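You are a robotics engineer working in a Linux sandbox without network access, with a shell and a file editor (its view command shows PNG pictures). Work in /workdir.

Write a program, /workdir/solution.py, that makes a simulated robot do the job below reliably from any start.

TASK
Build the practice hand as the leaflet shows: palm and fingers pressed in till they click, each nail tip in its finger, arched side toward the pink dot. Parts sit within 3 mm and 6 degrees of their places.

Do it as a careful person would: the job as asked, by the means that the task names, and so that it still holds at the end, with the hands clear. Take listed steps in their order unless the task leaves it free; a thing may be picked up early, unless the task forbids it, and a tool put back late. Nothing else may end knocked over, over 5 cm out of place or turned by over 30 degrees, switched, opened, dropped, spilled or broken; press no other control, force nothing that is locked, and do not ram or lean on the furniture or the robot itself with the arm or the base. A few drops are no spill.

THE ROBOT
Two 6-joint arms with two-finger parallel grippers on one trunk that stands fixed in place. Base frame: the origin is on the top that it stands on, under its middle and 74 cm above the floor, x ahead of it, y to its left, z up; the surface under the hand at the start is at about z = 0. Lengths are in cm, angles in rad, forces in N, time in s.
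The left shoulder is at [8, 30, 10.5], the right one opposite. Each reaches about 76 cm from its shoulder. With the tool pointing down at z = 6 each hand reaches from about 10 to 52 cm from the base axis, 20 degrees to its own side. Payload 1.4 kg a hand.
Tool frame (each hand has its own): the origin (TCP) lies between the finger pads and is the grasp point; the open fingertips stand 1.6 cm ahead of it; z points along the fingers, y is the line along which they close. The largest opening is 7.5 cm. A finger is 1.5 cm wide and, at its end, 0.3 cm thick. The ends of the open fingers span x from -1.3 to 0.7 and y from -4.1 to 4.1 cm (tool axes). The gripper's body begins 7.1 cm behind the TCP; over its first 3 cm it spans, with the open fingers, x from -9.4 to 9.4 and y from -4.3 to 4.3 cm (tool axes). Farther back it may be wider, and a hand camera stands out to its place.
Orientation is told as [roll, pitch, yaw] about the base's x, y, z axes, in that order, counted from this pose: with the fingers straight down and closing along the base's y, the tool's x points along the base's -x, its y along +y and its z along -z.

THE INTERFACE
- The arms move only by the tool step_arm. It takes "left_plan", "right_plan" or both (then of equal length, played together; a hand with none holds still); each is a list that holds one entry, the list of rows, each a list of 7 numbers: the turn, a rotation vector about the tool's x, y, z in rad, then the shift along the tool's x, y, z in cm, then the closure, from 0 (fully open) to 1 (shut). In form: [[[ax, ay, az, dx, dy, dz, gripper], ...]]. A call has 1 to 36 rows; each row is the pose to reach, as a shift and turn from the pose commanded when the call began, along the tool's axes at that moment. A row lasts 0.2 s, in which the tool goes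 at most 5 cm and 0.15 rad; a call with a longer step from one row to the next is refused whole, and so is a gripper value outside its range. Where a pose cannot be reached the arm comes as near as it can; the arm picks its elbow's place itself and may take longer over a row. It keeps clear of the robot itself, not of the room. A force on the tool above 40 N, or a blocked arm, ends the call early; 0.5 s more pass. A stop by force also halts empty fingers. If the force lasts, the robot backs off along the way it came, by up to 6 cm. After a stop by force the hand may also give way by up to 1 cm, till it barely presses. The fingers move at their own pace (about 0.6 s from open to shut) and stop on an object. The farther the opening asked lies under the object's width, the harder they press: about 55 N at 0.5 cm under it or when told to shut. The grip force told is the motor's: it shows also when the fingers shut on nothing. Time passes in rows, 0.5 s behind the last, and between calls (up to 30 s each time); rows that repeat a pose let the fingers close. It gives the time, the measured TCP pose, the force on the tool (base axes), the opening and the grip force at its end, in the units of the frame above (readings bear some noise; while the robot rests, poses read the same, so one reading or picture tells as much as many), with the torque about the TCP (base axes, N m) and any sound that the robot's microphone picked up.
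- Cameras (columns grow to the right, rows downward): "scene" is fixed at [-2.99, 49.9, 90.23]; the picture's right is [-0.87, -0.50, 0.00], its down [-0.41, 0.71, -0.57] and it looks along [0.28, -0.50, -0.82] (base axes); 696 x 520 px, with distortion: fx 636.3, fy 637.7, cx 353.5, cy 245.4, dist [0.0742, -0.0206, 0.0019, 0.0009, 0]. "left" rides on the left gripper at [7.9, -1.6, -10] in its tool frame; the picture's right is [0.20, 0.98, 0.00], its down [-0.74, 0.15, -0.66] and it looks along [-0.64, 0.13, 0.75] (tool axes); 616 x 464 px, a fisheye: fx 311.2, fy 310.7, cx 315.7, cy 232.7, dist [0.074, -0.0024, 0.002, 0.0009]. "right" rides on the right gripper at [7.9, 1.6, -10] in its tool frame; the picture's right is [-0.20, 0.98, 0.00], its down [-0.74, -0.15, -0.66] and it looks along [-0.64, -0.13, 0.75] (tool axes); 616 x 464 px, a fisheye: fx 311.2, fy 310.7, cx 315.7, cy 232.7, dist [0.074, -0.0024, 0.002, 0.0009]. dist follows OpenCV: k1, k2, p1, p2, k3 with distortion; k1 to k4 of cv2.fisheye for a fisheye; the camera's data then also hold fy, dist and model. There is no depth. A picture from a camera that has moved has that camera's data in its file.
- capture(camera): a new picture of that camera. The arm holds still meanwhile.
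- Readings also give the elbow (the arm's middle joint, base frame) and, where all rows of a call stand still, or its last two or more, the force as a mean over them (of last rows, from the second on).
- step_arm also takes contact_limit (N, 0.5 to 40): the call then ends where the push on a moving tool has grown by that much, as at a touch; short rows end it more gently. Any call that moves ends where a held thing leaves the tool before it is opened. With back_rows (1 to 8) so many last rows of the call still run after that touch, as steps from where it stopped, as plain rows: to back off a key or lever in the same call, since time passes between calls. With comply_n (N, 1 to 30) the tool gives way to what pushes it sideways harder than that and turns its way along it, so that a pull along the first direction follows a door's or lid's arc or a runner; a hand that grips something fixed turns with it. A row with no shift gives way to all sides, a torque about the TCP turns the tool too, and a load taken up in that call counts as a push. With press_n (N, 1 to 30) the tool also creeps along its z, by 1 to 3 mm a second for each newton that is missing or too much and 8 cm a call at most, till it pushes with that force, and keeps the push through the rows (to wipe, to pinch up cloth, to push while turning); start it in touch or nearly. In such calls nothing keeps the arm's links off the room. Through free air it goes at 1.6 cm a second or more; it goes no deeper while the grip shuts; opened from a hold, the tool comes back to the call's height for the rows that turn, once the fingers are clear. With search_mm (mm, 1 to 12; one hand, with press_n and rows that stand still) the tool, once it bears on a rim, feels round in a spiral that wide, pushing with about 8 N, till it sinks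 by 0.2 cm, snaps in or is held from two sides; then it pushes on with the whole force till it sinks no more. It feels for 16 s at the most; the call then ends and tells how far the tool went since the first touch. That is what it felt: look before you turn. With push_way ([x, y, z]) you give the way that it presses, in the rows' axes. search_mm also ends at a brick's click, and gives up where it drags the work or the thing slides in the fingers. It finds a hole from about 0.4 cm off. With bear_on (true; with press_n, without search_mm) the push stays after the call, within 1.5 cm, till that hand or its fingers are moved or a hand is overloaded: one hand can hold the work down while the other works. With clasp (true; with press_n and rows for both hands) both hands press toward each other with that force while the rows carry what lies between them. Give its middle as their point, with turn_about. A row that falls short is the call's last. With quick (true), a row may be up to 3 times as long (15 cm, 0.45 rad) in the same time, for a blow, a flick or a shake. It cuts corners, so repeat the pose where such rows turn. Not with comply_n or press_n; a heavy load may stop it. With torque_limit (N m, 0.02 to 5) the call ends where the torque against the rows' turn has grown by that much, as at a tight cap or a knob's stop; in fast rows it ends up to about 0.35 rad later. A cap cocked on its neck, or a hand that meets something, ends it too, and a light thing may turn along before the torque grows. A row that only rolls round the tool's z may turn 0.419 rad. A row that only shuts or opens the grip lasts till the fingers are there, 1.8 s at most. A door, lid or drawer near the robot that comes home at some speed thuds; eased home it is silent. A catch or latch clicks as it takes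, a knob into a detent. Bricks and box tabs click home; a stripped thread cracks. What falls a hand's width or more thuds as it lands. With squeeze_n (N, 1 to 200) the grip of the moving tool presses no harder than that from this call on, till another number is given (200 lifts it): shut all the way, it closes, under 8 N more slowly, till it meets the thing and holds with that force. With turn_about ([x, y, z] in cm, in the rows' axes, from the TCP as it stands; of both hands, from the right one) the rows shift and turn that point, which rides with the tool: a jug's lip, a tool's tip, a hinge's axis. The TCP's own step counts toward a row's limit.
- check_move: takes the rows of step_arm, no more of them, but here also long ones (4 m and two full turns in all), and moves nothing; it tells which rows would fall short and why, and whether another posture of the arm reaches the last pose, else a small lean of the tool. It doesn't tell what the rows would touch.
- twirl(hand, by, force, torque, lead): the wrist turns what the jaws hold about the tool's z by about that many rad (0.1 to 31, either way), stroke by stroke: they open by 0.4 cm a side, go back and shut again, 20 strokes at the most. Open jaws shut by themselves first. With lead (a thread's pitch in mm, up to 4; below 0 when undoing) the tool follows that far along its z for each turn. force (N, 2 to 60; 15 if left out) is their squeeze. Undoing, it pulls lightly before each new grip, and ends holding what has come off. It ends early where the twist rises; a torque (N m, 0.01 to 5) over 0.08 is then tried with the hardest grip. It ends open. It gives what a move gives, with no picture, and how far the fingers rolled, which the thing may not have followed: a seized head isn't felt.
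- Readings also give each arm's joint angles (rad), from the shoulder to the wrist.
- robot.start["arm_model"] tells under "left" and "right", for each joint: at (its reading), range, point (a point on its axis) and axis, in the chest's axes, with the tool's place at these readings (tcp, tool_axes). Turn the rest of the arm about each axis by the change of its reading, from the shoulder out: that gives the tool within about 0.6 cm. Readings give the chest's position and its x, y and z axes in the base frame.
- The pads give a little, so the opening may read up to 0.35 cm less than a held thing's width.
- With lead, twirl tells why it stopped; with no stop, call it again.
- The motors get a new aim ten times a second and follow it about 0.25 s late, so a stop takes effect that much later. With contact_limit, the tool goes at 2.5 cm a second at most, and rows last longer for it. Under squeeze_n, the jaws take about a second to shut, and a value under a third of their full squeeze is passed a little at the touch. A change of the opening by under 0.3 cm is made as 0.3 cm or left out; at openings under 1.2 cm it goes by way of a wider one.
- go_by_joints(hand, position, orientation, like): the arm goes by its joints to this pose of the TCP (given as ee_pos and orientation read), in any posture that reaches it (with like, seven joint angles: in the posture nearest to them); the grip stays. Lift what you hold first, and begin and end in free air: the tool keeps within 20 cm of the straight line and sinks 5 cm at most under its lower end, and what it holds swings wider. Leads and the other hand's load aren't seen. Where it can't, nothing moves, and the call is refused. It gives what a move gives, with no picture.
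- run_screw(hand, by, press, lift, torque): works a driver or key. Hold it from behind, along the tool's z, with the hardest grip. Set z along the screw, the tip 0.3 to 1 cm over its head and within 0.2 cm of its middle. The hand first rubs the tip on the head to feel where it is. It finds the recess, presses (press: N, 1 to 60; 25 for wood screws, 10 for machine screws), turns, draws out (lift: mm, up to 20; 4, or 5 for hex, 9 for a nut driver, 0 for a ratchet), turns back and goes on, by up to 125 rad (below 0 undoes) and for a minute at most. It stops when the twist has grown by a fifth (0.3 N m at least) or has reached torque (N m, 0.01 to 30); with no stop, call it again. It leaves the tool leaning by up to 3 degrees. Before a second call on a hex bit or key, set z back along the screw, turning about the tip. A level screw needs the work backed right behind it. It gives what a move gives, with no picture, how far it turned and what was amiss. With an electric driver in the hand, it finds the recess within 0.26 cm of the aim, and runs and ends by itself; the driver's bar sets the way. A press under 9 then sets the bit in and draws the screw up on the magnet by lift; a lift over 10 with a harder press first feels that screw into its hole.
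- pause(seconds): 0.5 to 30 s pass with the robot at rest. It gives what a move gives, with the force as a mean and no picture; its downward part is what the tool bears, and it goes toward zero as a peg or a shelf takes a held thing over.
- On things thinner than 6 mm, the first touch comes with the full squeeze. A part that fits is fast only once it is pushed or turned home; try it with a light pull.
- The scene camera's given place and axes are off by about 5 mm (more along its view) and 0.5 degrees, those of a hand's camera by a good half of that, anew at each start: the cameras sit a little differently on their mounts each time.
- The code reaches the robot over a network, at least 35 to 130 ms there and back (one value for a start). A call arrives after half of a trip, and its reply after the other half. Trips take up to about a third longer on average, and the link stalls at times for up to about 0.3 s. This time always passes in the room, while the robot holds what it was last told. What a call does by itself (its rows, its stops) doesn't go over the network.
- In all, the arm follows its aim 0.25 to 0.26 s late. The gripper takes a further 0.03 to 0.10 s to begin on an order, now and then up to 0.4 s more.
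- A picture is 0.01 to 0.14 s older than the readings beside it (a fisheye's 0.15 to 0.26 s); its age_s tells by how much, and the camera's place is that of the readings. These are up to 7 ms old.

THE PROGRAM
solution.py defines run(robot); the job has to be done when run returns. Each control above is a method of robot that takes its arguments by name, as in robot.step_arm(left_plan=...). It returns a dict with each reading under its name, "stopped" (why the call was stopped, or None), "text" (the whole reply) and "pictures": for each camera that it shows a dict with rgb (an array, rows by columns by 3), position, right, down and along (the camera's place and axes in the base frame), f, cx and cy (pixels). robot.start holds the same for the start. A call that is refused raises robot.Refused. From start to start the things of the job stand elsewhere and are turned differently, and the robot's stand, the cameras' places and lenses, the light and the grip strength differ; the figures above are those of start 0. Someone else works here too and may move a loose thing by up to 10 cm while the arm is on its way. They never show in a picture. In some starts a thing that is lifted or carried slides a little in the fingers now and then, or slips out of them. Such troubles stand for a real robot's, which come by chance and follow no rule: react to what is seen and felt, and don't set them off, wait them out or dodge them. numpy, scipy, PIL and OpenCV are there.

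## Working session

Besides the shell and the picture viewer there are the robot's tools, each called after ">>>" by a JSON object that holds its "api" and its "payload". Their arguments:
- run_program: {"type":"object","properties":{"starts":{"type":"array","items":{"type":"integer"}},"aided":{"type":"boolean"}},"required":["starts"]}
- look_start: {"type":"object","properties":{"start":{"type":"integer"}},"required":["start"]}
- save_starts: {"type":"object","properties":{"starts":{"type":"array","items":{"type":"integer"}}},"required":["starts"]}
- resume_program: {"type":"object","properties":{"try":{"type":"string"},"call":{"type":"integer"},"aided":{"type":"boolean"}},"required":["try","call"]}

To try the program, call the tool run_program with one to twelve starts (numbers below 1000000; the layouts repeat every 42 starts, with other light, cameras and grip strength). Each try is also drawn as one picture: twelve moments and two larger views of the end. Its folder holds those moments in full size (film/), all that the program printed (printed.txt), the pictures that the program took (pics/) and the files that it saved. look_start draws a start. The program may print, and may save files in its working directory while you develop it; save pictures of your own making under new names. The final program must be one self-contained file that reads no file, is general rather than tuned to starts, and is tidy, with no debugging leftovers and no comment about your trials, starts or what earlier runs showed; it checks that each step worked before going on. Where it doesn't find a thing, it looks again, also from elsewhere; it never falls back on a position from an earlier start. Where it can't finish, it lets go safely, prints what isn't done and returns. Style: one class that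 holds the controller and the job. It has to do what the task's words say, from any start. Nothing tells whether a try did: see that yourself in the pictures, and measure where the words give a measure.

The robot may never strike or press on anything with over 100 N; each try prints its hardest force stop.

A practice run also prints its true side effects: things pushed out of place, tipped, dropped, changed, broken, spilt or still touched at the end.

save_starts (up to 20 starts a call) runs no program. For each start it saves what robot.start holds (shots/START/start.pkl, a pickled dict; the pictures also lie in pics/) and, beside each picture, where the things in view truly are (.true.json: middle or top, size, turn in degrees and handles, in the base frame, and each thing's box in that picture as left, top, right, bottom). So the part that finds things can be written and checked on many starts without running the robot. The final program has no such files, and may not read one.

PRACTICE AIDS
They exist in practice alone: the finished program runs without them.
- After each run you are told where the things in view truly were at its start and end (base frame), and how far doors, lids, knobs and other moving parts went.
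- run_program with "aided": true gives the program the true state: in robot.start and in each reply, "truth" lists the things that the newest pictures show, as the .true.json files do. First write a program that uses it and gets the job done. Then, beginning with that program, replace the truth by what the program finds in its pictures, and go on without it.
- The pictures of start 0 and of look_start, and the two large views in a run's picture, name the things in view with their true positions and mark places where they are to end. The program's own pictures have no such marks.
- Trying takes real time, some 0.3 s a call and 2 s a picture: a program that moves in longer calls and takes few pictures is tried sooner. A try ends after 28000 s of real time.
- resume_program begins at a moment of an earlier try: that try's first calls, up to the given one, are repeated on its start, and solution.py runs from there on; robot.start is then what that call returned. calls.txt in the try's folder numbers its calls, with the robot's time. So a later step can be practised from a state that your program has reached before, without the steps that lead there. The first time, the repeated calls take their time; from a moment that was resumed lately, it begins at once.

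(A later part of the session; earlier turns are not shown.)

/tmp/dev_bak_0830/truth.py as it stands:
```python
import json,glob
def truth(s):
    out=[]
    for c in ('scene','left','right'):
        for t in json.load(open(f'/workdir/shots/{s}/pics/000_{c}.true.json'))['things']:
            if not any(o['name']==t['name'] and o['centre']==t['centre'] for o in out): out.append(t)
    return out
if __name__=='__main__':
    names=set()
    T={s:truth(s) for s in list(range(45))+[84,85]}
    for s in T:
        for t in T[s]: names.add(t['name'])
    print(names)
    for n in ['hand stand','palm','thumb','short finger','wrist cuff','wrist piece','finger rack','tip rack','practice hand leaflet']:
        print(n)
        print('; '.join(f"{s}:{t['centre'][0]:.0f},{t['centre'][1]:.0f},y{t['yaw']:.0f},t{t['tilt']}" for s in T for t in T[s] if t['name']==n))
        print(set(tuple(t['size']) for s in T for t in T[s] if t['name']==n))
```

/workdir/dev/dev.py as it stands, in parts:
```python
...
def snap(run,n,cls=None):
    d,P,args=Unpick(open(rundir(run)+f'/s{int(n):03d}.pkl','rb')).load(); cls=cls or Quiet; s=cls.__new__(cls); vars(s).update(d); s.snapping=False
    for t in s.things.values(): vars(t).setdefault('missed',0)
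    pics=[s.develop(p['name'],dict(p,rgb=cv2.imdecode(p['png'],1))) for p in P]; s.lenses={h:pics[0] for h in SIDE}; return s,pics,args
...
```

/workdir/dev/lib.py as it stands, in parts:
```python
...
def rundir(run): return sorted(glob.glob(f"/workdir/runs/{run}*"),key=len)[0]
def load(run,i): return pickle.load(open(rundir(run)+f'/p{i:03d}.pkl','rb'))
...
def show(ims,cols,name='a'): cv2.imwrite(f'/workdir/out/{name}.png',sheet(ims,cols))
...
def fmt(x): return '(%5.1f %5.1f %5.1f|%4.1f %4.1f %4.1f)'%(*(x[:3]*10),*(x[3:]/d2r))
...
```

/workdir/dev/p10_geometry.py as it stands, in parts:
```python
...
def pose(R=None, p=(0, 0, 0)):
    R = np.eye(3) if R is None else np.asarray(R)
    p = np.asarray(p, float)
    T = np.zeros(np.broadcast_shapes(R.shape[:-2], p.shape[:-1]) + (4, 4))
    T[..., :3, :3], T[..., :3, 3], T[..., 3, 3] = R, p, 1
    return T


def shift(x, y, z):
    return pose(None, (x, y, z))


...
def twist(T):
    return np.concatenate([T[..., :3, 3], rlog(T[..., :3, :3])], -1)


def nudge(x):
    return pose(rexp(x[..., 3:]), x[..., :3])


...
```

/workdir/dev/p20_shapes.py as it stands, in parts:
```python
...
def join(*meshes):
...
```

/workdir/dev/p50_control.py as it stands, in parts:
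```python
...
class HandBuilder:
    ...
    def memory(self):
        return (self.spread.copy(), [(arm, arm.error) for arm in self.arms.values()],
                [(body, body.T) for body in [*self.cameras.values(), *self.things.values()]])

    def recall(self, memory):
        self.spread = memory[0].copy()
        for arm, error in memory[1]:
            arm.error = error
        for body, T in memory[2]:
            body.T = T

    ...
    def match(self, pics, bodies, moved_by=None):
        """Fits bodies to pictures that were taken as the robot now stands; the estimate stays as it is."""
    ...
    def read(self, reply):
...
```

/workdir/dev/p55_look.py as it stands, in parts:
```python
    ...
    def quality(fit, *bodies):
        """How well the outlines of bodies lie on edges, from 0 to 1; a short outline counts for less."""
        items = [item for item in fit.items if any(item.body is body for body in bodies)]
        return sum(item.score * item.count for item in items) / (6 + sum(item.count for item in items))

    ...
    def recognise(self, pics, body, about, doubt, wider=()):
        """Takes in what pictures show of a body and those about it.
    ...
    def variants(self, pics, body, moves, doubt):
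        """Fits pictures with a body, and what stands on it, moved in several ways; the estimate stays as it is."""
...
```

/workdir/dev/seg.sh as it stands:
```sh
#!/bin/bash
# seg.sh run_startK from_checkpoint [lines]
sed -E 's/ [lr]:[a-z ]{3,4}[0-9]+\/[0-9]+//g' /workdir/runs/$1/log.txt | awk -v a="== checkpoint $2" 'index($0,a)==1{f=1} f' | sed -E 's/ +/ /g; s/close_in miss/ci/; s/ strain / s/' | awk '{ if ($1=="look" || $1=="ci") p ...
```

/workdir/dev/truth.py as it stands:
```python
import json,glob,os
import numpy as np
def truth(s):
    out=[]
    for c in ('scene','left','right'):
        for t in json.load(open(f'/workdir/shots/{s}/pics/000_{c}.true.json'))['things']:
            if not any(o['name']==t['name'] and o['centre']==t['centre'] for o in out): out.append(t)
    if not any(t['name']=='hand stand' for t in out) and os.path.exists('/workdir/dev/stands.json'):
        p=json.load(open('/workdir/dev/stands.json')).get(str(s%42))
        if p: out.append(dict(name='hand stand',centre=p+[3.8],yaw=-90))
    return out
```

```bash
cd /workdir/dev; cat > ps.py <<'E'
import glob,re,sys,numpy as np,collections
# ps.py runs : outcome of each first pick of a nail from its rack
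S=collections.defaultdict(list)
for f in sorted(glob.glob('/workdir/runs/0*_*/log.txt')):
    r=f.split('/')[-2]
    if r[:3] not in sys.argv[1:]: continue
    L=open(f).read().splitlines()
    for i,l in enumerate(L):
        m=re.match(r'pick (\w+) nail (\w+) (\S+) tool z \[(.*)\] y \[(.*)\]',l)
        if not m or 'tip ra' not in L[i+1]: continue
        z=np.array(m[4].split(),float); y=np.array(m[5].split(),float); edge=abs(y[0])>.5
        tilt=round(np.degrees(np.arccos(-z[2])))
        ev=[];pk=0;ho=0
        for k in L[i+1:]:
            if k.startswith(('pick','== ','shove')): break
            if re.match(r'\w+ nail: ',k): ev.append(re.sub(r'(the )?\w+ nail','',k.split(': ')[1])[:24].strip())
            pk+=k.startswith('   peck'); ho+=k.startswith('held')
        S[('edge' if edge else 'face',tilt//20*20, 'ho' if ho>1 else '')].append((r[:3]+'_'+r[9:],m[1][0],pk,ev))
for k in sorted(S):
    v=S[k]; print(k,len(v),'pecks %.1f'%np.mean([x[2] for x in v if not x[0].startswith('049')] or [0]),[ (a,b,e[:2]) for a,b,c,e in v if e])
E
python ps.py 033 034 035 037 040 045 047 049 | cut -c1-900
```

```text
('edge', 0, '') 2 pecks 0.0 [('040_164', 'p', ['slipped out of the righ']), ('045_122', 'p', ['jams in its rack'])]
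('edge', 0, 'ho') 2 pecks 0.0 []
('edge', 20, '') 26 pecks 2.2 [('047_226', 'r', ['slipped out of the left', "doesn't show in its pla"]), ('049_233', 'r', ['slipped out of the left', "doesn't show in its pla"]), ('049_235', 'r', ['slipped out of the left', "doesn't show in its pla"]), ('049_237', 'r', ['slipped out of the left', "doesn't show in its pla"]), ('049_239', 'r', ['slipped out of the left', "doesn't show in its pla"])]
('edge', 20, 'ho') 3 pecks 3.7 []
('edge', 40, '') 30 pecks 2.0 [('049_232', 'y', ["the jaws didn't close on"]), ('049_232', 't', ["the jaws didn't close on"]), ('049_232', 't', ['slipped out of the righ']), ('049_232', 'b', ["the jaws didn't close on"]), ('049_232', 'b', ['slipped out of the righ', "doesn't show in its pla"]), ('049_239', 'y', ['slipped out of the left', 'no way to take'])]
('edge', 40, 'ho') 4 pecks 1.5 [('045_122', 'p', ["doesn't show in the jaw", "doesn't show in the jaw"])]
('edge', 60, '') 1 pecks 2.0 []
('face', 0, '') 3 pecks 0.0 [('033_11', 'b', ["doesn't show in the jaw"]), ('033_43', 'p', ["doesn't show in the jaw"]), ('049_239', 'b', ["isn't where it was", "wasn't found"])]
('face', 0, 'ho') 16 pecks 2.1 [('033_14', 'p', ["the jaws don't get to"])]
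('face', 20, '') 69 pecks 2.1 [('034_87', 'b', ["the jaws didn't close on"]), ('034_87', 'b', ["the jaws didn't close on", "wasn't found"]), ('049_239', 'b', ["isn't where it was", "wasn't found"])]
('face', 20, 'ho') 7 pecks 1.6 [('034_93', 'r', ["doesn't show in the jaw", "doesn't show in the jaw"]), ('049_233', 'p', ["doesn't go into its pla"]), ('049_233', 'b', ["doesn't go into its pla"])]
('face', 40, '') 171 pecks 2.0 [('033_11', 't', ["doesn't show in the jaw"]), ('034_87', 'b', ["the jaws didn't close on"]), ('040_164', 'p', ["the jaws don't get to"]), ('040_164', 'p', ["the jaws don't get to"]), ('040_164', 'p', ["the jaws don't get to"]), ('040_164', 'p', ["the jaws don't get to"]), ('040_164', 'p', ["the jaws don't get to"]), ('040_164', 'p', ["the jaws don't get to"]), ('040_164', 'p', ["the jaws don't get to"]), ('049_239', 'y', ["isn't where it was"]), ('049_239', 'y', ['no room for the jaws at'])]
('face', 40, 'ho') 8 pecks 6.4 [('033_46', 'p', ["doesn't go into its pla"]), ('034_99', 't', ["doesn't go into its pla"]), ('045_143', 'b', ["doesn't go into its pla"]), ('049_238', 't', ["doesn't go into its pla"]), ('049_238', 'b', ["doesn't go into its pla"]), ('049_240', 't', ["doesn't go into its pla"])]
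```

```bash
cd /workdir/dev; cat b_enter.py; W=250 ./seg.sh 049_start238 "yellow nail" 60 | cut -c1-200
```

```text
import sys; sys.path.insert(0,'/workdir/dev')
from dev import *
class Done(Exception): pass
class B(Dev):
    inject=None; benched=()
    def peck(s,arm,tools,run):
        if s.inject is not None:
            part=arm.held; F=tools@part.T
            if (inv(s.seat_pose(part))@F[1])[2,3]<SLOT_DEPTH-0.2:
                if s.struck: raise Done()
                s.struck=True; tools=F@s.inject@inv(part.T)
        return Dev.peck(s,arm,tools,run)
    def wriggle(s,arm,part):
        if s.inject is not None: raise Done()
        Dev.wriggle(s,arm,part)
    def enter(s,arm,part,eyes):
        place=SEATS[part.name]; r=np.random.default_rng(start_no()+len(part.name)*1000)
        if 'nail' in part.name and part.name not in s.benched:
          s.benched+=(part.name,); s.snapping=False
          try:
            for k in range(8):
                tilt=(k+k//2)%2; place.tilt=0.05*tilt
                if k%2==0: dy,dr=r.uniform(-0.12,0.2),r.uniform(-0.03,0.03)
                s.inject,s.struck=pose(rx(dr),(0,dy,0)),False
                try: Dev.enter(s,arm,part,eyes); ok=True
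                except Done: ok=False
                s.inject=None
                print('RES',part.name.split()[0],'%.2f'%arm.hold.width,'tilt',tilt,'dy %.1f dr %.1f'%(dy*10,dr/d2r),ok,fmt(s.offset(part)-SLOT_DEPTH*np.eye(6)[2]))
                s.glide(arm,shift(0,0,SLOT_DEPTH+0.6-s.offset(part)[2])@s.where(arm),pace=0.1)
                s.glide(arm,s.seat_pose(part)@shift(0,-0.5,SLOT_DEPTH+1.5)@inv(part.T))
          finally: s.inject=None; place.tilt=0.05; s.snapping=True
        Dev.enter(s,arm,part,eyes)
    def mount(s,part):
        if 'nail' in part.name and (len(part.name)+start_no())%2:
            for h in part.kind.holds: h.cost+=3.5*(h.width<0.5 and h.point[2]>2)*(part.name not in s.benched)
        Dev.mount(s,part)
def job(robot):
    s=B(Counter(robot)); s.build(); s.verdict()
def run(robot): quiet(lambda: job(robot),6)
== checkpoint yellow nail: call 1069 t=2106
 TRUE yellow nail 0,1,1/0/0 stand [36.0, -5.0] -90.0
pick teal nail right 9.3 tool z [-0.643 0. -0.766] y [0. 1. 0.]
 look 215 tip ra q0.78 try0 s8; ci 2.2 [-0.554 0.471 0.613]; ci 0 [0.525 0.259 0.496]; grasp width 0.2 0.32
 look 216 tip ra q0.75 try0 s5; look 217 tip ra q0.75 tryj0.00 s1; look 218 tip ra q0.73 tryj0.59 s16; jam [100. 89.]
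held 1.7 False
 look 219 teal n q0.61 try8 s13; look 220 teal n q0.62 try8a s6; peck 0 miss ( 1.7 0.8 -0.9|-0.4 -0.0 -0.1) off ( 1.0 -2.0 3.0| 0.5 -0.5 0.1)
 look 221 teal n q0.64 try8a s6; peck 1 miss ( -0.7 -1.1 1.7| 1.1 0.1 -0.2) off ( -0.2 0.9 -4.7| 0.2 -0.0 -0.5)
RES teal 0.32 tilt 0 dy -0.8 dr 1.1 True ( -0.2 0.9 -4.7| 0.2 -0.0 -0.5)
 look 222 teal n q0.62 try8 s8; peck 0 miss ( 0.8 0.7 -0.5|-0.2 0.1 -0.1) off ( 1.0 -0.7 2.7| 4.7 0.2 -1.2)
 look 223 teal n q0.65 try8 s18; peck 1 miss ( -2.3 -0.5 6.7| 1.6 0.8 0.1) off ( -2.3 0.4 0.2| 4.3 1.2 -0.8)
RES teal 0.32 tilt 1 dy -0.8 dr 1.1 False ( -2.3 0.4 0.2| 4.3 1.2 -0.8)
 look 224 teal n q0.63 try8n s7; peck 0 miss ( 1.3 0.5 0.4|-0.2 -0.1 -0.3) off ( 1.5 -1.0 4.1| 4.5 -0.7 -1.7)
 look 225 teal n q0.64 try8 s10; peck 1 miss ( -0.2 -1.0 6.3| 1.9 0.7 0.1) off ( -0.2 -0.2 -0.2| 4.7 0.8 -0.3)
RES teal 0.32 tilt 1 dy -1.0 dr 1.1 False ( -0.2 -0.2 -0.2| 4.7 0.8 -0.3)
 look 226 teal n q0.62 try8 s10; peck 0 miss ( 1.0 0.3 -0.1|-0.1 -0.1 -0.0) off ( 1.1 -1.7 4.0| 1.0 -0.3 -1.2)
 look 227 teal n q0.64 try8a s6; peck 1 miss ( 0.5 -0.9 6.1| 1.8 0.3 0.1) off ( 1.0 0.6 0.2| 2.4 0.1 -0.4)
RES teal 0.32 tilt 0 dy -1.0 dr 1.1 False ( 1.0 0.6 0.2| 2.4 0.1 -0.4)
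 look 228 teal n q0.62 try8 s12; peck 0 miss ( 0.7 0.5 1.4| 0.3 -0.2 -0.2) off ( 0.9 -1.6 4.5| 1.5 -0.5 -1.8)
 ! 1138 step_arm None {'right hand out of reach, approached as far as the arm can': 'row 3 (row 3: joint 4 at its end (1 is at the shoulder); short by 0.7 cm and 0.035 rad)'}
 look 229 teal n q0.62 try8 s14; peck 1 miss ( 0.9 -0.7 8.2| 1.1 -0.1 -1.0) off ( 0.5 1.0 1.7| 2.2 -0.1 -1.1)
RES teal 0.32 tilt 0 dy -0.2 dr 0.3 False ( 0.5 1.0 1.7| 2.2 -0.1 -1.1)
 ! 1145 step_arm None {'right hand out of reach, approached as far as the arm can': 'row 4 (row 4: joint 4 at its end (1 is at the shoulder); short by 0.6 cm and 0.017 rad)'}
 look 230 teal n q0.58 try8a s7; peck 0 miss ( -3.0 0.8 10.9| 1.3 0.2 -0.6) off ( -2.0 -1.3 15.2| 3.9 -0.3 -0.8)
 look 231 teal n q0.56 try8 s19; peck 1 miss ( 2.6 -1.5 -5.8|-0.4 -0.2 0.6) off ( 2.4 -4.8 -2.0| 3.3 -0.4 0.8)
 ! 1155 step_arm None {'right hand out of reach, approached as far as the arm can': 'row 3 (row 3: joint 4 at its end (1 is at the shoulder); short by 1.3 cm and 0.052 rad)'}
 look 232 teal n q0.57 try8 s17; peck 2 miss ( 1.0 1.4 0.3|-0.2 0.1 -0.7) off ( 0.3 -1.0 4.3| 4.1 0.3 -1.1)
RES teal 0.32 tilt 1 dy -0.2 dr 0.3 False ( 0.3 -1.0 4.3| 4.1 0.3 -1.1)
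 ! 1162 step_arm None {'right hand out of reach, approached as far as the arm can': 'row 1 (row 1: joint 4 at its end (1 is at the shoulder); short by 1.0 cm and 0.035 rad)'}
 look 233 teal n q0.52 try8 s11; peck 0 miss ( -6.1 20.5 7.3| 4.3 2.0 0.0) off ( -6.4 17.8 11.2| 7.5 2.2 -0.7)
 ! 1167 step_arm None {'right hand out of reach, approached as far as the arm can': 'row 1 (row 1: joint 4 at its end (1 is at the shoulder); short by 1.7 cm and 0.07 rad)'}
 look 234 teal n q0.51 try8a s6; peck 1 miss ( -6.5 19.1 4.9| 4.4 2.1 -0.6) off ( -6.1 18.0 10.9| 9.3 2.6 -2.9)
 ! 1172 step_arm None {'right hand out of reach, approached as far as the arm can': 'row 1 (row 1: joint 4 at its end (1 is at the shoulder); short by 1.8 cm and 0.14 rad)'}
 look 235 teal n q0.46 try8 s13; peck 2 miss ( -6.1 20.5 5.6| 6.3 2.5 -3.0) off ( -6.0 18.1 10.7|10.2 2.6 -4.0)
teal nail: the teal nail doesn't go into its place
held inf 11.7
 look 236 teal n q0.65 try8 s18; ci 2.2 [-0.017 -2.17 -1.828]; ci 0 [-0.853 0.999 0.824]; grasp width 0.24 0.32
 look 237 teal n q0.70 try0 s6;held inf 7.8
 look 238 teal n q0.55 try8 s10; ci 2.2 [ 0.171 -0.165 -0.48 ]; ci 0 [ 0.897 -0.359 -1.006]; grasp width 0.95 1.0
 look 239 teal n q0.54 try50 s2;held 1.7 False
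 look 240 teal n q0.71 try3 s24; look 241 teal n q0.67 try8 s7; peck 0 miss ( 0.3 -0.8 -1.5|-0.3 -0.2 -0.0) off ( 0.1 -3.7 2.5| 2.4 -0.5 0.3)
 look 242 teal n q0.68 try8 s13; peck 1 miss ( 0.5 0.2 -0.1|-0.1 -0.2 0.1) off ( 0.4 0.4 -6.8|-0.0 -0.7 0.1)
 look 243 teal n q0.69 try0 s8; down ( -0.4 -0.0 -0.1| 0.0 0.2 0.2)
 look 244 teal n q0.75 try0 s7; released ( -0.2 -0.4 -0.2|-1.2 -0.3 0.3) []
 push right 0.6 [-0. 0.766 -0.643] [ 1. 0. -0.]
 look 245 teal n q0.72 try0 s4; ci 2.2 [ 0.38 0.18 -1.187]; ci 0 [ 0.537 -0.735 -0.252]; tamp 0.3 [0.174 2.018 1.057]
 tamp -0.15 [ 1.349 -1.161 1.849]
 tamp -0.15 [ 1.456 -0.227 1.602]
 look 246 teal n q0.69 try0 s5; released ( 0.1 0.0 0.2| 0.3 1.0 -1.0) []
== checkpoint teal nail: call 1257 t=2530
 TRUE teal nail -1,0,1/-1/0 stand [36.0, -5.0] -90.0
pick blue nail right 9.2 tool z [-0.643 0. -0.766] y [0. 1. 0.]
 look 247 tip ra q0.79 try0 s9; ci 2.2 [-0.63 -0.464 -0.015]; ci 0 [0.313 1.328 0.102]; grasp width 0.23 0.32
 look 248 tip ra q0.71 try0 s8; look 249 tip ra q0.72 tryj0.00 s1; look 250 tip ra q0.75 tryj0.56 s21; jam [176. 171.]
held 1.5 False
 look 251 blue n q0.72 try8 s9; look 252 blue n q0.72 try8 s10; peck 0 miss ( 0.0 -0.8 -0.8|-0.1 -0.1 -0.0) off ( -0.5 -3.2 2.9| 0.3 -0.2 -0.8)
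 look 253 blue n q0.65 try8a s5; peck 1 miss ( 0.0 -1.3 -0.3| 1.2 0.0 0.2) off ( 0.5 1.1 -7.4|-0.6 0.5 -0.8)
RES blue 0.32 tilt 0 dy -0.8 dr 1.1 True ( 0.5 1.1 -7.4|-0.6 0.5 -0.8)
 look 254 blue n q0.72 try8 s7; peck 0 miss ( 0.7 -0.9 0.7| 0.4 -0.1 -0.1) off ( 0.5 -3.4 3.9| 3.8 -0.5 -0.2)
 look 255 blue n q0.70 try8 s17; peck 1 miss ( -2.3 -0.6 5.7| 0.7 1.7 0.2) off ( -2.0 0.7 -1.3| 4.0 1.5 0.1)
```

```bash
cd /workdir/dev; W=400 ./seg.sh 049_start232 "palm" 40 | sed -n '15,34p'; python - <<'E'
from lib import *
ims=[cv2.resize(cv2.imread(rundir('049_start232')+f'/l{n:03d}.jpg')[:464,:616 if n in(73,78,83) else 400],(533,400)) for n in (71,73,76,78,81,83)]
show(ims,3)
E
cat p35_search.py
```

```text
 search 89 index-1.9/56,1.8/54 thumb+2.5/100,2.2/62 short+2.4/100,2.4/71
 search 90 index-1.6/44,1.6/41 thumb+2.5/100,0.8/20 short+2.4/100,0.7/18
 search 91 index-1.6/42,1.6/43 thumb+2.5/100,1.6/42 short+2.4/100,1.7/46
 search 92 index-1.6/39,1.6/37 thumb+2.5/100,1.7/43 short+2.4/100,1.7/45
 search 93 index-1.4/44,1.4/45 thumb+2.5/100,1.5/40 short+2.4/100,1.0/18
 search 94 thumb+2.5/100 short+2.4/100
 search 95 thumb+2.5/100 short+2.4/100
 search 96 index-1.5/43,1.4/41 thumb+2.5/100,2.4/78 short+2.4/100,2.0/55
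 search 97 thumb+2.5/100 short+2.4/100
 search 98 thumb+2.5/100 short+2.4/100
 search 99 thumb+2.5/100 short+2.4/100
 search 100 index-1.7/39,1.7/39 thumb+2.5/100,2.0/55 short+2.4/100,1.8/47
 search 101 index-1.3/48,1.2/41 thumb+2.5/100,1.3/34 short+2.4/100,0.9/9
 search 102 index-1.4/40,1.0/15 thumb+2.5/100,1.0/19 short+2.4/100,1.5/42
 search 103 index-1.8/56,1.7/60 thumb+2.5/100,1.8/47 short+2.4/100,1.9/55
 search 104 index+1.7/61,1.7/61 thumb+2.5/100,1.4/41 short+2.4/100,1.4/46
 search 105 index-1.4/50,1.4/49
 search 106 index-1.6/39,1.6/40 thumb+2.5/100,1.7/36 short+2.4/100,1.7/35
 search 107 index-1.4/40,1.4/39 thumb+2.5/100,1.7/54 short+2.4/100,1.9/64
 search 108 index-1.5/42,1.4/38 thumb+2.5/100,1.4/37 short+2.4/100,1.6/49


# ---------------------------------------------------------------- searching pictures
# A picture is laid flat on the table, and the shadow that a shape would cast from the camera is slid over it.

CELL = 1 / 3
TABLE_X, TABLE_Y = np.arange(-2, 76, CELL), np.arange(-51, 58, CELL)


def greenness(rgb):
    red, yellow = np.moveaxis(chroma(rgb), -1, 0)
    return np.clip((-red - 0.035) / 0.05, 0, 1) * (abs(yellow) < 0.25)


def evidence(rgb, tone):
    """Up to 1 where colours speak for a thing of a tone, and -1 where they show the bare table."""
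    green = greenness(rgb)
    if tone == GREY:
        return np.clip((90 - rgb.mean(-1)) / 20, 0, 1) * (norm(chroma(rgb)) < 0.25) * (1 - green) - green
    nearest = norm(chroma(rgb)[..., None, :] - TONES).argmin(-1) == tone
    like = likeness(rgb, tone) * (0.6 + 0.4 * nearest)
    return like - green * (1 - like)


def cloud(mesh, tone):
    """Points all over the faces of a mesh that have a tone."""
    rng, faces = np.random.default_rng(0), mesh.corners[mesh.faces[np.unique(mesh.sides[mesh.tones == tone])]]
    areas = norm(np.cross(faces[:, 1] - faces[:, 0], faces[:, 2] - faces[:, 0])) / 2
    k = rng.choice(len(faces), int(22 * areas.sum()), p=areas / areas.sum())
    return np.einsum("ni,nij->nj", rng.dirichlet([1, 1, 1], len(k)), faces[k])


def shadow_score(signs, points, eye, seed, reach):
    """Slides the shadow of points, set about a cell, over a map of evidence: the best score and cell."""
    points = points + [TABLE_X[seed[0]], TABLE_Y[seed[1]], 0]
    flat = eye[:2] + (points[:, :2] - eye[:2]) * eye[2] / np.maximum(eye[2] - points[:, 2:], 3)
    cells = np.rint((flat - [TABLE_X[0], TABLE_Y[0]]) / CELL).astype(int)
    low, size = cells.min(0) - 4, np.ptp(cells, axis=0) + 9
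    shadow = np.zeros(size, np.float32)
    shadow[tuple((cells - low).T)] = 1
    shadow = cv2.morphologyEx(shadow, cv2.MORPH_CLOSE, np.ones((3, 3)))
    band = cv2.dilate(shadow, np.ones((7, 7))) - cv2.dilate(shadow, np.ones((3, 3)))
    shadow = cv2.blur(shadow, (3, 3)) * shadow
    window = cv2.warpAffine(signs, np.c_[np.eye(2), reach - low[::-1]], (size[::-1] + 2 * reach).tolist())
    scores = (cv2.matchTemplate(window, shadow, cv2.TM_CCORR) / shadow.sum()
              - 0.7 * cv2.matchTemplate(np.maximum(window, 0), band, cv2.TM_CCORR) / band.sum())
    return scores.max(), seed + np.unravel_index(scores.argmax(), scores.shape) - reach


def candidates(signs, kind, eye):
    """Scores and poses at which a thing may lie, by a map of evidence."""
    points = cloud(kind.mesh, kind.tone)
    middle, size = points.mean(0), np.ptp(points, axis=0).max()
    mass = cv2.GaussianBlur(np.maximum(signs, 0), (0, 0), size / 5 / CELL)
    least, yaws, found = 0.15 * len(points) / 22 / size ** 2, np.radians(range(0, 360, 10)), []
    for _ in range(7):
        seed = np.array(np.unravel_index(mass.argmax(), mass.shape))
        if mass.max() < least:
            break
        cv2.circle(mass, seed[::-1].tolist(), int(0.6 * size / CELL), 0, -1)
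        for rest in kind.rests:
            poses = pose(rz(yaws)) @ shift(*-app(rest, middle)[:2], 0) @ rest
            tried = [shadow_score(signs, app(T, points), eye, seed, int((2 + 0.3 * size) / CELL)) for T in poses]
            scores = np.array([score for score, _ in tried])
            peaks = np.flatnonzero(scores >= np.max([np.roll(scores, k) for k in range(-4, 5)], 0))
            found += [(scores[k], shift(*(tried[k][1] * CELL + [TABLE_X[0], TABLE_Y[0]]), 0) @ poses[k]) for k in peaks]
            if scores.max() < 0.2:
                break
    best = max([score for score, _ in found], default=0)
    return sorted([find for find in found if find[0] > max(0.35, best - 0.2)], key=lambda find: -find[0])[:32]
```

View /workdir/out/a.png

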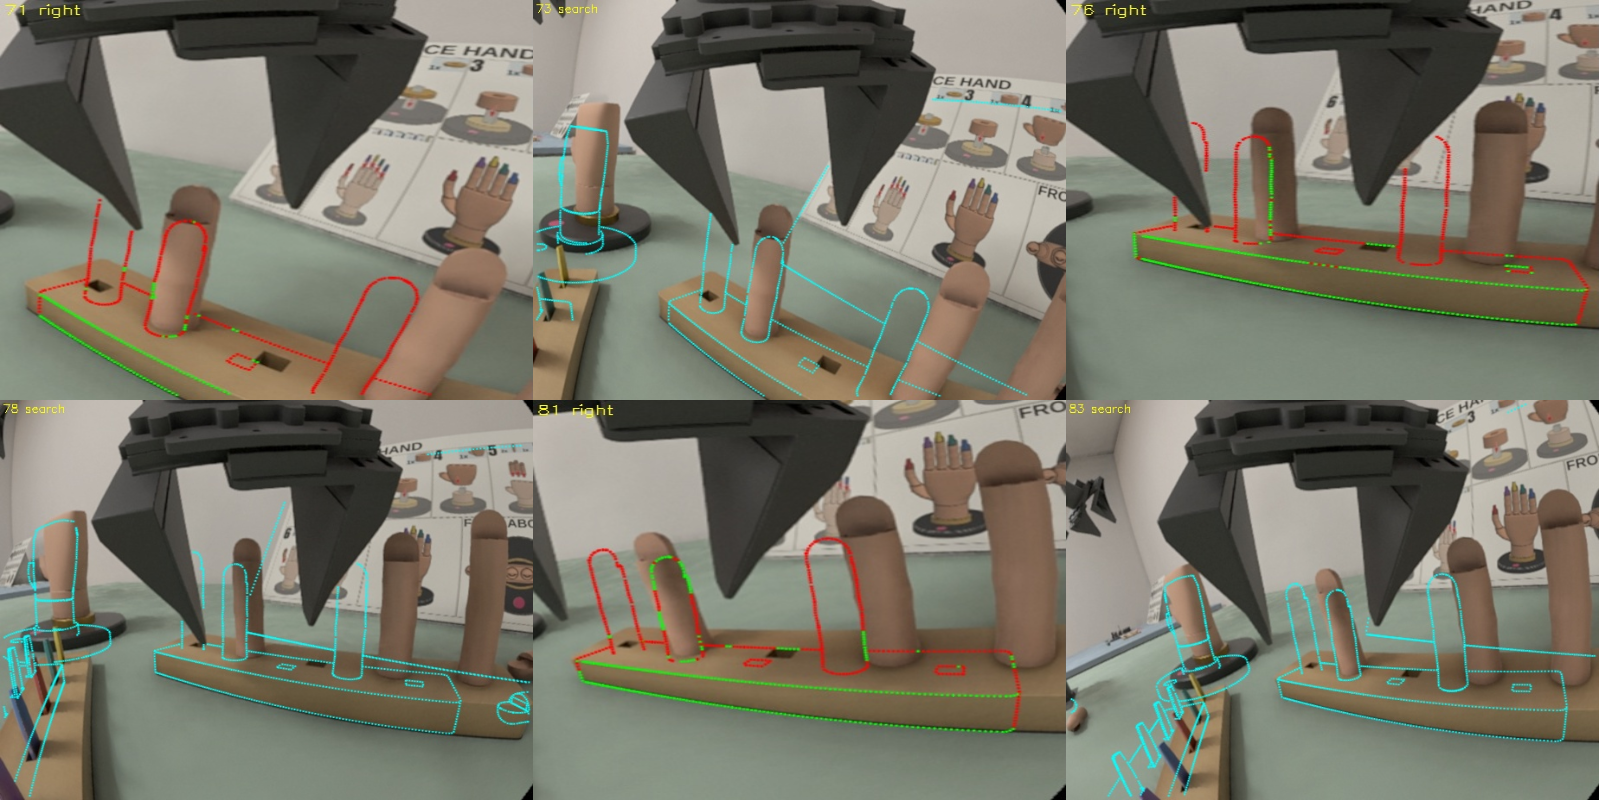

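```bash
cd /workdir/dev; cat > qd.py <<'E'
import glob,re,sys,numpy as np,collections
S=collections.defaultdict(list)
for f in sorted(glob.glob('/workdir/runs/0*_*/log.txt')):
    r=f.split('/')[-2]
    if r[:3] not in sys.argv[1:] or r in('049_start236',): continue
    for l in open(f):
        m=re.match(r'\s+look (\d+) (.{3,6}?) +q(\S+) try(\d+)(\w*) strain (\d+)',l)
        if m:
            n=m[2].strip(); k='nail' if n in('red na','purple','yellow','teal n','blue n') else 'digit' if n in('index','middle','ring f','thumb','short') else n
            S[k].append((float(m[3]),m[5],int(m[6]),r[:3]+'_'+r[9:]+':'+m[1]))
for k,v in S.items():
    q=np.array([x[0] for x in v]); print(k,len(v),np.histogram(q,[0,.3,.44,.5,.55,.6,.65,.7,.75,1])[0], [x[3]+x[1] for x in v if .44<=x[0]<(.6 if k not in('nail','digit') else .5)][:22])
print([ (x[3],x[0],x[2]) for v in S.values() for x in v if 'a' in x[1] and .44<=x[0]<.62])
E
python qd.py 045 046 047 049; grep -n "^LOW\|^HIGH\|LOW, HIGH =" -A1 p10_geometry.py; python - <<'E'
import pickle
d=pickle.load(open('/workdir/shots/0/start.pkl','rb'))
print([j['range'] for j in d['arm_model']['left']['joints']] if 'joints' in d['arm_model']['left'] else d['arm_model']['left'])
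E
```

```text
cuff 341 [  0   0   0   0   0   0  13  55 273] []
wrist 356 [  0   0   0   0   0   0   1  37 318] []
palm 549 [  0   0   0   0   0   1  10 184 354] []
finger 308 [  0   0   0   4   6   0   0   0 298] ['047_221:69', '047_228:63', '047_228:64', '049_232:71a', '049_232:74', '049_232:76a', '049_232:79', '049_232:81a', '049_232:84', '049_232:143a']
digit 2041 [ 14   0   0   1   7  84 380 804 751] []
tip ra 429 [  1   0   0   0   0   0   4   9 415] []
nail 2370 [ 80   7  15  28  38  72 259 983 888] ['045_122:156a', '045_140:178', '045_143:176', '049_232:325', '049_234:234', '049_237:142', '049_238:235', '049_238:278', '049_239:263', '049_239:267', '049_239:279', '049_239:285', '049_239:287', '049_239:292', '049_239:293']
[('049_232:71', 0.5, 7), ('049_232:76', 0.55, 21), ('049_232:81', 0.54, 18), ('049_232:143', 0.56, 37), ('045_122:149', 0.56, 7), ('045_122:156', 0.47, 5), ('047_226:209', 0.59, 3), ('047_226:243', 0.61, 11), ('049_234:225', 0.54, 4), ('049_234:230', 0.6, 4), ('049_234:231', 0.56, 4), ('049_238:230', 0.58, 7), ('049_238:234', 0.51, 6)]
115:LOW = np.array([-2.5, -1.53, 0.55, -1.53, -1.53, -2.05])
116:HIGH = np.array([2.5, 2.05, 3.05, 1.53, 1.53, 2.05])
117-STIFFNESS = np.array([80.0, 80, 80, 10, 10, 10])  # N m / rad
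{'at': [0.00768, 0.44087, 0.0, 1.3282, 1.38509, 1.55875, 0.01292], 'range': [[-2.58309, 3.01942], [-1.53589, 2.05949], [0.0, 0.0], [0.03491, 3.05433], [-1.53589, 1.53589], [0.03491, 3.10669], [-2.05949, 2.05949]], 'point': [[6.0, 30.0, -4.09], [8.0, 29.98, 0.0], [8.0, 29.98, 0.0], [19.27, 29.9, 23.88], [44.47, 29.71, 24.93], [48.32, 29.68, 17.48], [44.33, 29.67, 14.01]], 'axis': [[0.0, 0.0, -1.0], [0.0076, 1.0, 0.0], [0.0, 0.0, 0.0], [0.0076, 1.0, 0.0], [0.0076, 1.0, 0.0], [0.9999, -0.0076, -0.0126], [0.0127, 0.0119, 0.9999]], 'slides': [False, False, False, False, False, False, False], 'tcp': [39.76, 29.49, 0.96], 'tool_axes': [[-0.9999, -0.0053, 0.0128], [-0.0054, 0.9999, -0.0118], [-0.0127, -0.0119, -0.9999]]}
```

```bash
cd /workdir/dev; W=420 ./seg.sh 047_start221 "palm" 9;  W=420 ./seg.sh 047_start228 "palm" 9; grep -n -A12 "search 108" /workdir/runs/049_start232/log.txt | cut -c1-150 | head -5;  grep -n -B8 -A14 "look 143" /workdir/runs/049_start232/log.txt | cut -c1-150; cat ed.py
```

```text
== checkpoint palm: call 240 t=470
 TRUE palm 0,0,0/0/0 stand [31.0, -10.0] -90.0
 way 365 240
 look 56 finger q0.84 try0 s3; look 57 index q0.71 try0 s1;pick index finger right 0.5 tool z [-0.25 0.433 -0.866] y [-0.866 -0.5 0. ]
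 look 58 finger q0.84 try0 s4; ci 2.2 [1.206 0.356 0.326]; ci 0 [-1.172 -0.597 -0.517]; grasp width 1.67 1.8
 look 59 finger q0.84 try0 s2; look 60 finger q0.84 tryj0.00 s1; look 61 finger q0.69 tryj0.52 s41; jam [550. 441.]
 look 62 index q0.65 try3 s1;held 0.4 False
 look 63 index q0.73 try0 s14; look 64 index q0.72 try0 s11; peck 0 miss ( -0.6 -0.4 -1.4|-0.2 -0.1 0.1) off ( -0.8 -0.7 2.6|-0.2 0.1 -0.1)
 look 65 index q0.70 try0 s4; peck 1 miss ( -0.2 -0.2 0.7| 0.1 0.1 0.2) off ( -0.2 -0.4 -6.0| 0.1 -0.0 0.4)
== checkpoint palm: call 220 t=406
 TRUE palm 0,0,0/0/0 stand [36.0, -5.0] -90.0
 way 357 242
 look 51 finger q0.84 try0 s3; look 52 index q0.72 try0 s0;pick index finger right 0.5 tool z [-0.25 0.433 -0.866] y [-0.866 -0.5 0. ]
 look 53 finger q0.85 try0 s6; ci 2.2 [ 0.469 -1.367 -0.567]; ci 0 [ 0.164 0.135 -0.559]; grasp width 1.68 1.8
 look 54 finger q0.84 try0 s3; look 55 finger q0.84 tryj0.00 s3; look 56 finger q0.70 tryj0.58 s47; jam [557. 447.]
 look 57 index q0.63 try8 s1;held 0.4 False
 look 58 index q0.68 try0 s10; look 59 index q0.66 try8 s13; peck 0 miss ( 0.4 0.4 -3.7|-0.4 -0.4 -0.2) off ( 0.8 0.6 0.0|-0.4 -0.1 -0.4)
 look 60 index q0.66 try8 s3; peck 1 miss ( -0.3 -0.5 -0.2|-0.1 -0.0 0.1) off ( 0.1 -0.3 -6.8|-0.2 -0.1 -0.4)
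169:      search 108 index-1.5/42,1.4/38 thumb+2.5/100,1.4/37 short+2.4/100,1.6/49
170-      search 109 index-1.8/54,1.7/52 thumb+2.5/100,1.8/51 short+2.4/100,1.8/48
171-      search 110 index-1.8/56,1.8/55 thumb+2.5/100,1.7/49 short+2.4/100,1.6/44
172-      search 111 index-1.4/50,1.4/50 thumb+2.5/100 short+2.4/100
173-      search 112 index-1.8/54,1.8/55 thumb+2.5/100,1.7/63 short+2.4/100,1.5/49
198-      search 137 index-1.8/53,1.7/51 thumb+2.5/100,2.4/78 short+2.4/100,2.2/65
199-      search 138 thumb+2.5/100 short+2.4/100
200-      search 139 index-1.0/19,1.0/18 thumb+2.5/100,2.4/80 short+2.4/100,1.7/43
201-      search 140 thumb+2.5/100 short+2.4/100
202-      search 141 thumb+2.5/100 short+2.4/100
203-      search 142 thumb+2.5/100 short+2.4/100
204-index finger: the index finger wasn't found
205-   way -72 -80
206:      look 143 finger q0.56 try8a strain 37 r:fing57/373 r:inde6/111 r:midd7/103 r:ring11/102
207-      look 144 index  q0.15 try26 strain 7 r:fing58/371 r:inde16/110 r:midd6/110 r:ring8/105
208-      search 145 
209-      search 146 finge-2.0/69,1.0/17 tip r+2.4/100,1.6/38
210-      search 147 finge-1.9/72,1.4/47 tip r+2.4/100,1.9/72
211-      search 148 finge-2.1/82,1.5/53 tip r+2.4/100,1.7/50
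212-      search 149 finge+1.9/67,1.9/67 tip r+2.4/100,1.5/40
213-   way -76 -108
214-      look 150 finger q0.83 try8 strain 70 r:fing85/269 r:inde77/221 r:midd76/126 r:ring11/151
215-      look 151 index  q0.74 try26 strain 1 r:fing85/268 r:inde76/220 r:midd76/125 r:ring10/151
216-   roll [-26. -25. -25.]
217-pick index finger right 0.6 tool z [-0.354  0.354 -0.866] y [-0.707 -0.707  0.   ]
218-      look 152 finger q0.84 try8a strain 7 r:fing85/342 r:inde77/147 r:midd74/190 r:ring9/187
219-   close_in miss 2.2 [ 0.659 -1.523 -0.739]
220-   close_in miss 0 [-0.905  0.976 -0.375]
def sub(f,a,b,n=1):
    f='/workdir/dev/'+f; s=open(f).read(); assert s.count(a)>=1,(f,a); open(f,'w').write(s.replace(a,b) if n==0 else s.replace(a,b,n))
def cut(f,a,b,new):
    "replace from the start of a up to the start of b (None: the end)"
    f='/workdir/dev/'+f; s=open(f).read(); i=s.index(a); j=len(s) if b is None else s.index(b,i); open(f,'w').write(s[:i]+new+s[j:])
```

```bash
cd /workdir/dev; grep -A7 -B1 "look 69 " /workdir/runs/047_start221/log.txt | cut -c1-150; grep -A7 -B1 "look 63 " /workdir/runs/047_start228/log.txt | cut -c1-150; grep -c "isn't where it was" /workdir/runs/04[579]_*/log.txt | grep -v ":0" | sed 's/.*runs.//;s/.log.txt//' | tr '\n' ' '
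```

```text
   grasp width 1.7 1.8
      look 69 finger q0.57 try8 strain 1 r:ring68/238
      look 70 finger q0.58 tryj0.00 strain 1 r:ring68/230
      look 71 finger q0.01 tryj0.53 strain 7 r:ring56/241
   jam [167. 133.]
      look 72 middle q0.77 try0 strain 1 r:midd79/166
held inf 6.4
      look 73 middle q0.75 try0 strain 1 r:midd78/173
      look 74 middle q0.77 try0 strain 2 l:midd82/133 r:midd76/174
pick middle finger right 6.5 tool z [ 0.483  0.129 -0.866] y [-0.259  0.966  0.   ]
      look 63 finger q0.56 try8 strain 3 r:midd79/120 r:ring66/177
   close_in miss 2.2 [ 1.27   1.836 -1.017]
   close_in miss 0 [-0.581 -0.606 -0.482]
   grasp width 1.68 1.8
      look 64 finger q0.56 try8 strain 2 r:ring67/239
      look 65 finger q0.57 tryj0.00 strain 2 r:ring69/229
      look 66 finger q0.00 tryj0.67 strain 5 r:ring57/238
   jam [166. 133.]
047_start226:3 047_start227:1 049_start236:6 049_start237:1 049_start239:3 
```

```bash
cd /workdir/dev; cat > qd.py <<'E'
import glob,re,sys,numpy as np,collections
V=[]
for f in sorted(glob.glob('/workdir/runs/0*_*/log.txt')):
    r=f.split('/')[-2]
    if r[:3] not in sys.argv[1:] or r in('049_start236',): continue
    for l in open(f):
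        m=re.match(r'\s+look (\d+) (.{3,6}?) +q(\S+) try(\d+)(\w*) strain (\d+)(.*)',l)
        if m and float(m[3])>=.44:
            fl=sum(max(.7-int(a)/100,0)*min(int(b)/150,1) for a,b in re.findall(r'(\d+)/(\d+)',m[7]))
            V.append((float(m[3])-.5*fl-.0015*int(m[6]),r[:3]+'_'+r[9:],l.strip()[5:150]))
print(len(V),np.histogram([v[0] for v in V],[-2,0,.1,.2,.3,.4,.5,.6,1])[0])
for v in sorted(V)[:32]: print('%.2f'%v[0],*v[1:])
E
python qd.py 045 046 047 049
```

```text
6292 [   6    1    0    1   35  106  678 5465]
-0.28 049_232 71 finger q0.50 try8a strain 7 r:fing51/199 r:inde4/125 r:midd4/84 r:ring17/122
-0.22 049_232 74 finger q0.50 try8 strain 0 r:fing51/199 r:inde12/124 r:midd5/86 r:ring21/121
-0.21 049_232 143 finger q0.56 try8a strain 37 r:fing57/373 r:inde6/111 r:midd7/103 r:ring11/102
-0.12 049_232 81 finger q0.54 try8a strain 18 r:fing55/371 r:inde9/128 r:midd3/93 r:ring44/100
-0.09 049_232 84 finger q0.54 try8 strain 1 r:fing55/368 r:inde9/129 r:midd2/94 r:ring47/103
-0.02 049_232 76 finger q0.55 try8a strain 21 r:fing56/371 r:inde1/103 r:midd5/40 r:ring28/104
0.00 049_232 79 finger q0.55 try8 strain 0 r:fing56/371 r:inde0/102 r:midd6/45 r:ring28/104
0.29 049_234 234 teal n q0.49 try8 strain 9 r:stan80/83 r:palm74/119 r:inde72/66 r:midd73/81 r:ring60/49 r:thum77/43 r:shor60/24 r:yell71/39 r:teal32/16 r:red
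0.35 049_239 209 tip ra q0.76 try8 strain 8 r:tip 77/336 r:yell6/46 r:teal16/68 r:blue14/95
0.35 049_239 206 tip ra q0.76 try8a strain 14 r:tip 78/336 r:yell7/42 r:teal16/69 r:blue15/95
0.35 045_140 178 teal n q0.45 try8 strain 10 l:stan79/122 l:cuff66/48 l:wris86/27 l:palm74/193 l:inde71/193 l:midd59/125 l:ring70/72 l:thum75/155 l:shor69/49 
0.35 049_239 286 teal n q0.52 try8 strain 6 r:palm85/46 r:midd81/41 r:ring62/93 r:shor67/143 r:teal51/84 l:stan84/116 l:cuff78/83 l:wris63/73 l:palm71/227 l:i
0.36 049_239 274 teal n q0.52 try8 strain 9 r:palm83/44 r:midd76/46 r:ring56/95 r:shor69/141 r:teal53/71 l:stan85/117 l:cuff77/83 l:wris64/74 l:palm71/228 l:i
0.36 049_239 289 teal n q0.50 try8 strain 5 r:palm82/75 r:midd79/30 r:ring61/82 r:shor67/169 r:teal50/73 l:stan84/116 l:cuff72/83 l:wris64/73 l:palm72/226 l:i
0.36 049_239 293 teal n q0.49 try8 strain 19 l:stan77/159 l:cuff68/75 l:wris69/62 l:palm74/220 l:inde68/183 l:midd62/126 l:ring63/82 l:thum71/76 l:shor68/78 l
0.36 049_238 235 teal n q0.46 try8 strain 13 r:stan79/54 r:cuff85/21 r:palm73/84 r:inde69/57 r:midd75/50 r:thum77/48 r:yell68/33 r:teal11/17 r:red 52/23 r:pur
0.36 049_239 285 teal n q0.49 try8 strain 12 r:palm82/72 r:midd80/30 r:ring62/85 r:shor69/167 r:teal50/69 l:stan83/117 l:cuff78/83 l:wris63/73 l:palm71/226 l:
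0.36 049_239 193 tip ra q0.77 try8 strain 4 r:tip 79/169 r:yell10/53 r:teal11/75 r:blue4/67
0.37 049_239 276 teal n q0.51 try8 strain 6 r:palm84/47 r:midd58/83 r:ring72/118 r:shor71/145 r:teal52/77 l:stan84/117 l:cuff76/84 l:wris63/72 l:palm71/226 l:
0.37 049_239 282 teal n q0.52 try8 strain 10 r:palm84/46 r:midd64/75 r:ring69/112 r:shor71/148 r:teal53/78 l:stan83/117 l:cuff72/83 l:wris65/73 l:palm71/226 l
0.37 049_234 221 teal n q0.55 try8 strain 13 r:stan81/103 r:palm71/114 r:inde65/63 r:midd65/76 r:ring69/50 r:thum82/38 r:shor36/26 r:yell68/34 r:red 60/27 r:p
0.37 045_122 156 purple q0.47 try8a strain 5 l:purp45/79 r:purp55/53
0.37 049_234 233 teal n q0.53 try8 strain 7 r:stan77/97 r:palm72/109 r:inde65/65 r:midd68/85 r:ring67/49 r:thum80/42 r:shor49/24 r:yell67/37 r:red 58/27 r:pur
0.37 049_239 288 teal n q0.52 try8 strain 6 r:palm85/48 r:midd58/81 r:ring73/111 r:shor72/149 r:teal52/92 l:stan84/115 l:cuff76/83 l:wris65/75 l:palm72/226 l:
0.37 049_234 229 teal n q0.56 try8 strain 8 r:stan81/98 r:palm75/104 r:inde67/66 r:midd67/87 r:ring64/54 r:thum81/40 r:shor47/27 r:yell68/39 r:red 53/28 r:pur
0.37 049_239 280 teal n q0.53 try8 strain 7 r:palm83/47 r:midd59/77 r:ring72/115 r:shor71/146 r:teal54/86 l:stan83/116 l:cuff78/83 l:wris63/73 l:palm71/227 l:
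0.38 049_239 197 tip ra q0.66 try8a strain 63 r:tip 69/131 r:yell76/56 r:teal10/90 r:blue69/164
0.38 049_239 167 tip ra q0.67 try8 strain 26 l:tip 70/114 l:teal1/50 l:blue11/71
0.38 049_237 142 red na q0.44 try8 strain 2 l:red 47/74
0.38 049_239 279 teal n q0.49 try8 strain 8 r:palm83/73 r:midd81/30 r:ring72/83 r:shor67/169 r:teal49/71 l:stan84/116 l:cuff77/83 l:wris63/73 l:palm71/225 l:i
0.38 049_239 292 teal n q0.48 try8 strain 12 l:stan83/95 l:cuff30/43 l:wris85/36 l:palm72/169 l:inde75/129 l:midd71/142 l:ring69/109 l:shor69/92 l:yell82/43 l
0.38 049_234 225 teal n q0.54 try8a strain 4 r:stan77/83 r:cuff83/16 r:palm78/114 r:inde71/67 r:midd70/80 r:ring60/42 r:thum79/46 r:shor58/27 r:yell67/39 r:re
```

```bash
cd /workdir/dev; cat > t_lean.py <<'E'
from dev import *
import time
def lean(a): return shift(0,0,0.9)@pose(rx(a))@shift(0,0,-0.9+min(abs(a),0.6))
for n in (194,196,199,202,205,207,210,215):
  for name in ('yellow nail','teal nail','blue nail'):
    s,pics,args=snap('049_start239',n); part=s.things[name]; rack=part.parent
    if n==215 and 0: continue
    s.put(part,rack,RACKED[name][1],IN_SEAT); mem=s.memory(); out=[]
    for W in ([JARRED]*12,[JARRED,3*JARRED]*10):
        ok=[]
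        for seed in range(2):
            s.recall(mem); s.rng=np.random.default_rng(seed); r=s.recognise(pics,part,[],UNSEATED,W); ok.append('%.2f'%s.last[0])
        out.append(','.join(ok))
    s.recall(mem); t=time.time()
    A=np.linspace(-.75,.75,11); fits=s.variants(pics,part,[lean(a) for a in A],[.1,.08,.25,.08,.08,.08]); q=[s.quality(f,part) for f in fits]; k=np.argmax(q)
    print(n,name[:4],out,'sweep %.2f'%q[k],'%.2f'%A[k],fmt(twist(lean(A[k])@nudge(fits[k].change[part.slot]))),'%.1fs'%(time.time()-t))
E
python t_lean.py
```

```text
194 yell ['0.40,0.57', '0.51,0.57'] sweep 0.67 -0.75 ( -0.0  -2.4   6.6|-42.9  2.3  0.4) 0.2s
194 teal ['0.10,0.10', '0.58,0.10'] sweep 0.68 -0.75 ( -0.7  -2.8   7.1|-54.0  5.5 -2.2) 0.3s
194 blue ['0.76,0.76', '0.76,0.76'] sweep 0.77 -0.45 (  1.6  -2.6   1.4|-13.6  3.6 -0.5) 0.3s
196 yell ['0.64,0.63', '0.64,0.63'] sweep 0.74 -0.60 ( -0.2  -1.5   7.0|-41.5  6.9 -1.7) 0.2s
196 teal ['0.16,0.15', '0.70,0.39'] sweep 0.72 -0.75 ( -0.4  -1.2   8.0|-54.3  7.8 -4.2) 0.2s
196 blue ['0.76,0.76', '0.76,0.76'] sweep 0.76 -0.30 (  0.2  -2.7   0.8|-15.2  4.8 -0.5) 0.2s
199 yell ['0.67,0.60', '0.67,0.60'] sweep 0.77 -0.45 ( -0.1  -0.4   7.6|-28.7 11.3 -0.9) 0.2s
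199 teal ['0.57,0.60', '0.61,0.60'] sweep 0.73 -0.75 ( -0.7  -1.0   7.4|-47.6 13.9 -5.4) 0.2s
199 blue ['0.65,0.65', '0.65,0.65'] sweep 0.75 -0.30 ( -1.1  -2.0   1.4|-11.1  6.4  1.8) 0.2s
202 yell ['0.34,0.29', '0.34,0.38'] sweep 0.14 -0.30 (  0.0  -1.8   3.3|-17.2  0.0  0.0) 0.2s
202 teal ['0.18,0.17', '0.18,0.18'] sweep 0.15 -0.15 (  0.0  -1.1   1.6|-8.6  0.0  0.0) 0.2s
202 blue ['0.64,0.64', '0.64,0.64'] sweep 0.66 0.30 ( -0.3   0.9   1.8|11.7  0.8  0.6) 0.2s
205 yell ['0.31,0.31', '0.39,0.38'] sweep 0.15 -0.75 (  0.0  -2.0   6.8|-43.0  0.0  0.0) 0.2s
205 teal ['0.19,0.19', '0.19,0.19'] sweep 0.15 -0.15 (  0.0  -1.1   1.6|-8.6  0.0  0.0) 0.2s
205 blue ['0.65,0.65', '0.65,0.65'] sweep 0.65 0.30 ( -0.3   0.9   2.2|11.7  1.5  0.9) 0.2s
207 yell ['0.06,0.06', '0.10,0.06'] sweep 0.12 -0.45 (  0.0  -2.0   4.9|-25.8  0.0  0.0) 0.2s
207 teal ['0.16,0.14', '0.16,0.14'] sweep 0.16 -0.45 (  0.0  -2.0   4.9|-25.8  0.0  0.0) 0.2s
207 blue ['0.61,0.62', '0.61,0.62'] sweep 0.61 0.00 ( -0.5   0.7   1.2| 8.6  1.2  1.7) 0.2s
210 yell ['0.06,0.06', '0.10,0.06'] sweep 0.13 -0.45 (  0.0  -2.0   4.9|-25.8  0.0  0.0) 0.2s
210 teal ['0.16,0.17', '0.37,0.17'] sweep 0.16 -0.45 (  0.0  -2.0   4.9|-25.8  0.0  0.0) 0.2s
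210 blue ['0.61,0.61', '0.61,0.61'] sweep 0.61 -0.15 ( -0.9   0.3   2.0| 7.5  4.0  2.1) 0.2s
215 yell ['0.11,0.12', '0.11,0.12'] sweep 0.12 -0.30 (  0.0  -1.8   3.3|-17.2  0.0  0.0) 0.2s
215 teal ['0.10,0.10', '0.10,0.14'] sweep 0.15 -0.75 (  0.0  -2.0   6.8|-43.0  0.0  0.0) 0.2s
215 blue ['0.74,0.74', '0.74,0.74'] sweep 0.75 0.15 ( -0.1   1.1   0.6|10.3 -0.8  0.0) 0.2s
```

```bash
cd /workdir/dev; python - <<'E'
import glob,re,numpy as np
R=[]
for f in sorted(glob.glob('/workdir/runs/049_*/log.txt')):
    k=0;last=None
    for l in open(f):
        m=re.match(r'RES (\w+) (\S+) tilt (\d) dy (\S+) dr (\S+) (\w+) (.*)',l)
        if m:
            k=k+1 if last==m[1] else 0; last=m[1]
            R.append((m[1]=='red',float(m[2])>.5,int(m[3]),float(m[4]),float(m[5]),m[6]=='True',k))
R=np.array(R,float)
for edge in (0,1):
  for red in (0,1):
    for tilt in (0,1):
        S=R[(R[:,1]==edge)&(R[:,0]==red)&(R[:,2]==tilt)]
        print('edge' if edge else 'face','red' if red else 'oth','tilt',tilt,' '.join('%d/%d'%(S[(S[:,3]>=a)&(S[:,3]<a+.8),5].sum(),((S[:,3]>=a)&(S[:,3]<a+.8)).sum()) for a in (-1.25,-.45,.35,1.15)))
E
```

```text
face oth tilt 0 31/34 28/31 23/23 24/26
face oth tilt 1 27/34 27/31 16/23 18/27
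face red tilt 0 2/2 3/4 4/4 6/6
face red tilt 1 2/2 3/4 4/4 6/6
edge oth tilt 0 6/6 6/6 3/4 2/3
edge oth tilt 1 6/6 6/6 4/4 4/4
edge red tilt 0 2/5 3/6 1/4 1/3
edge red tilt 1 1/5 3/6 1/4 2/3
```

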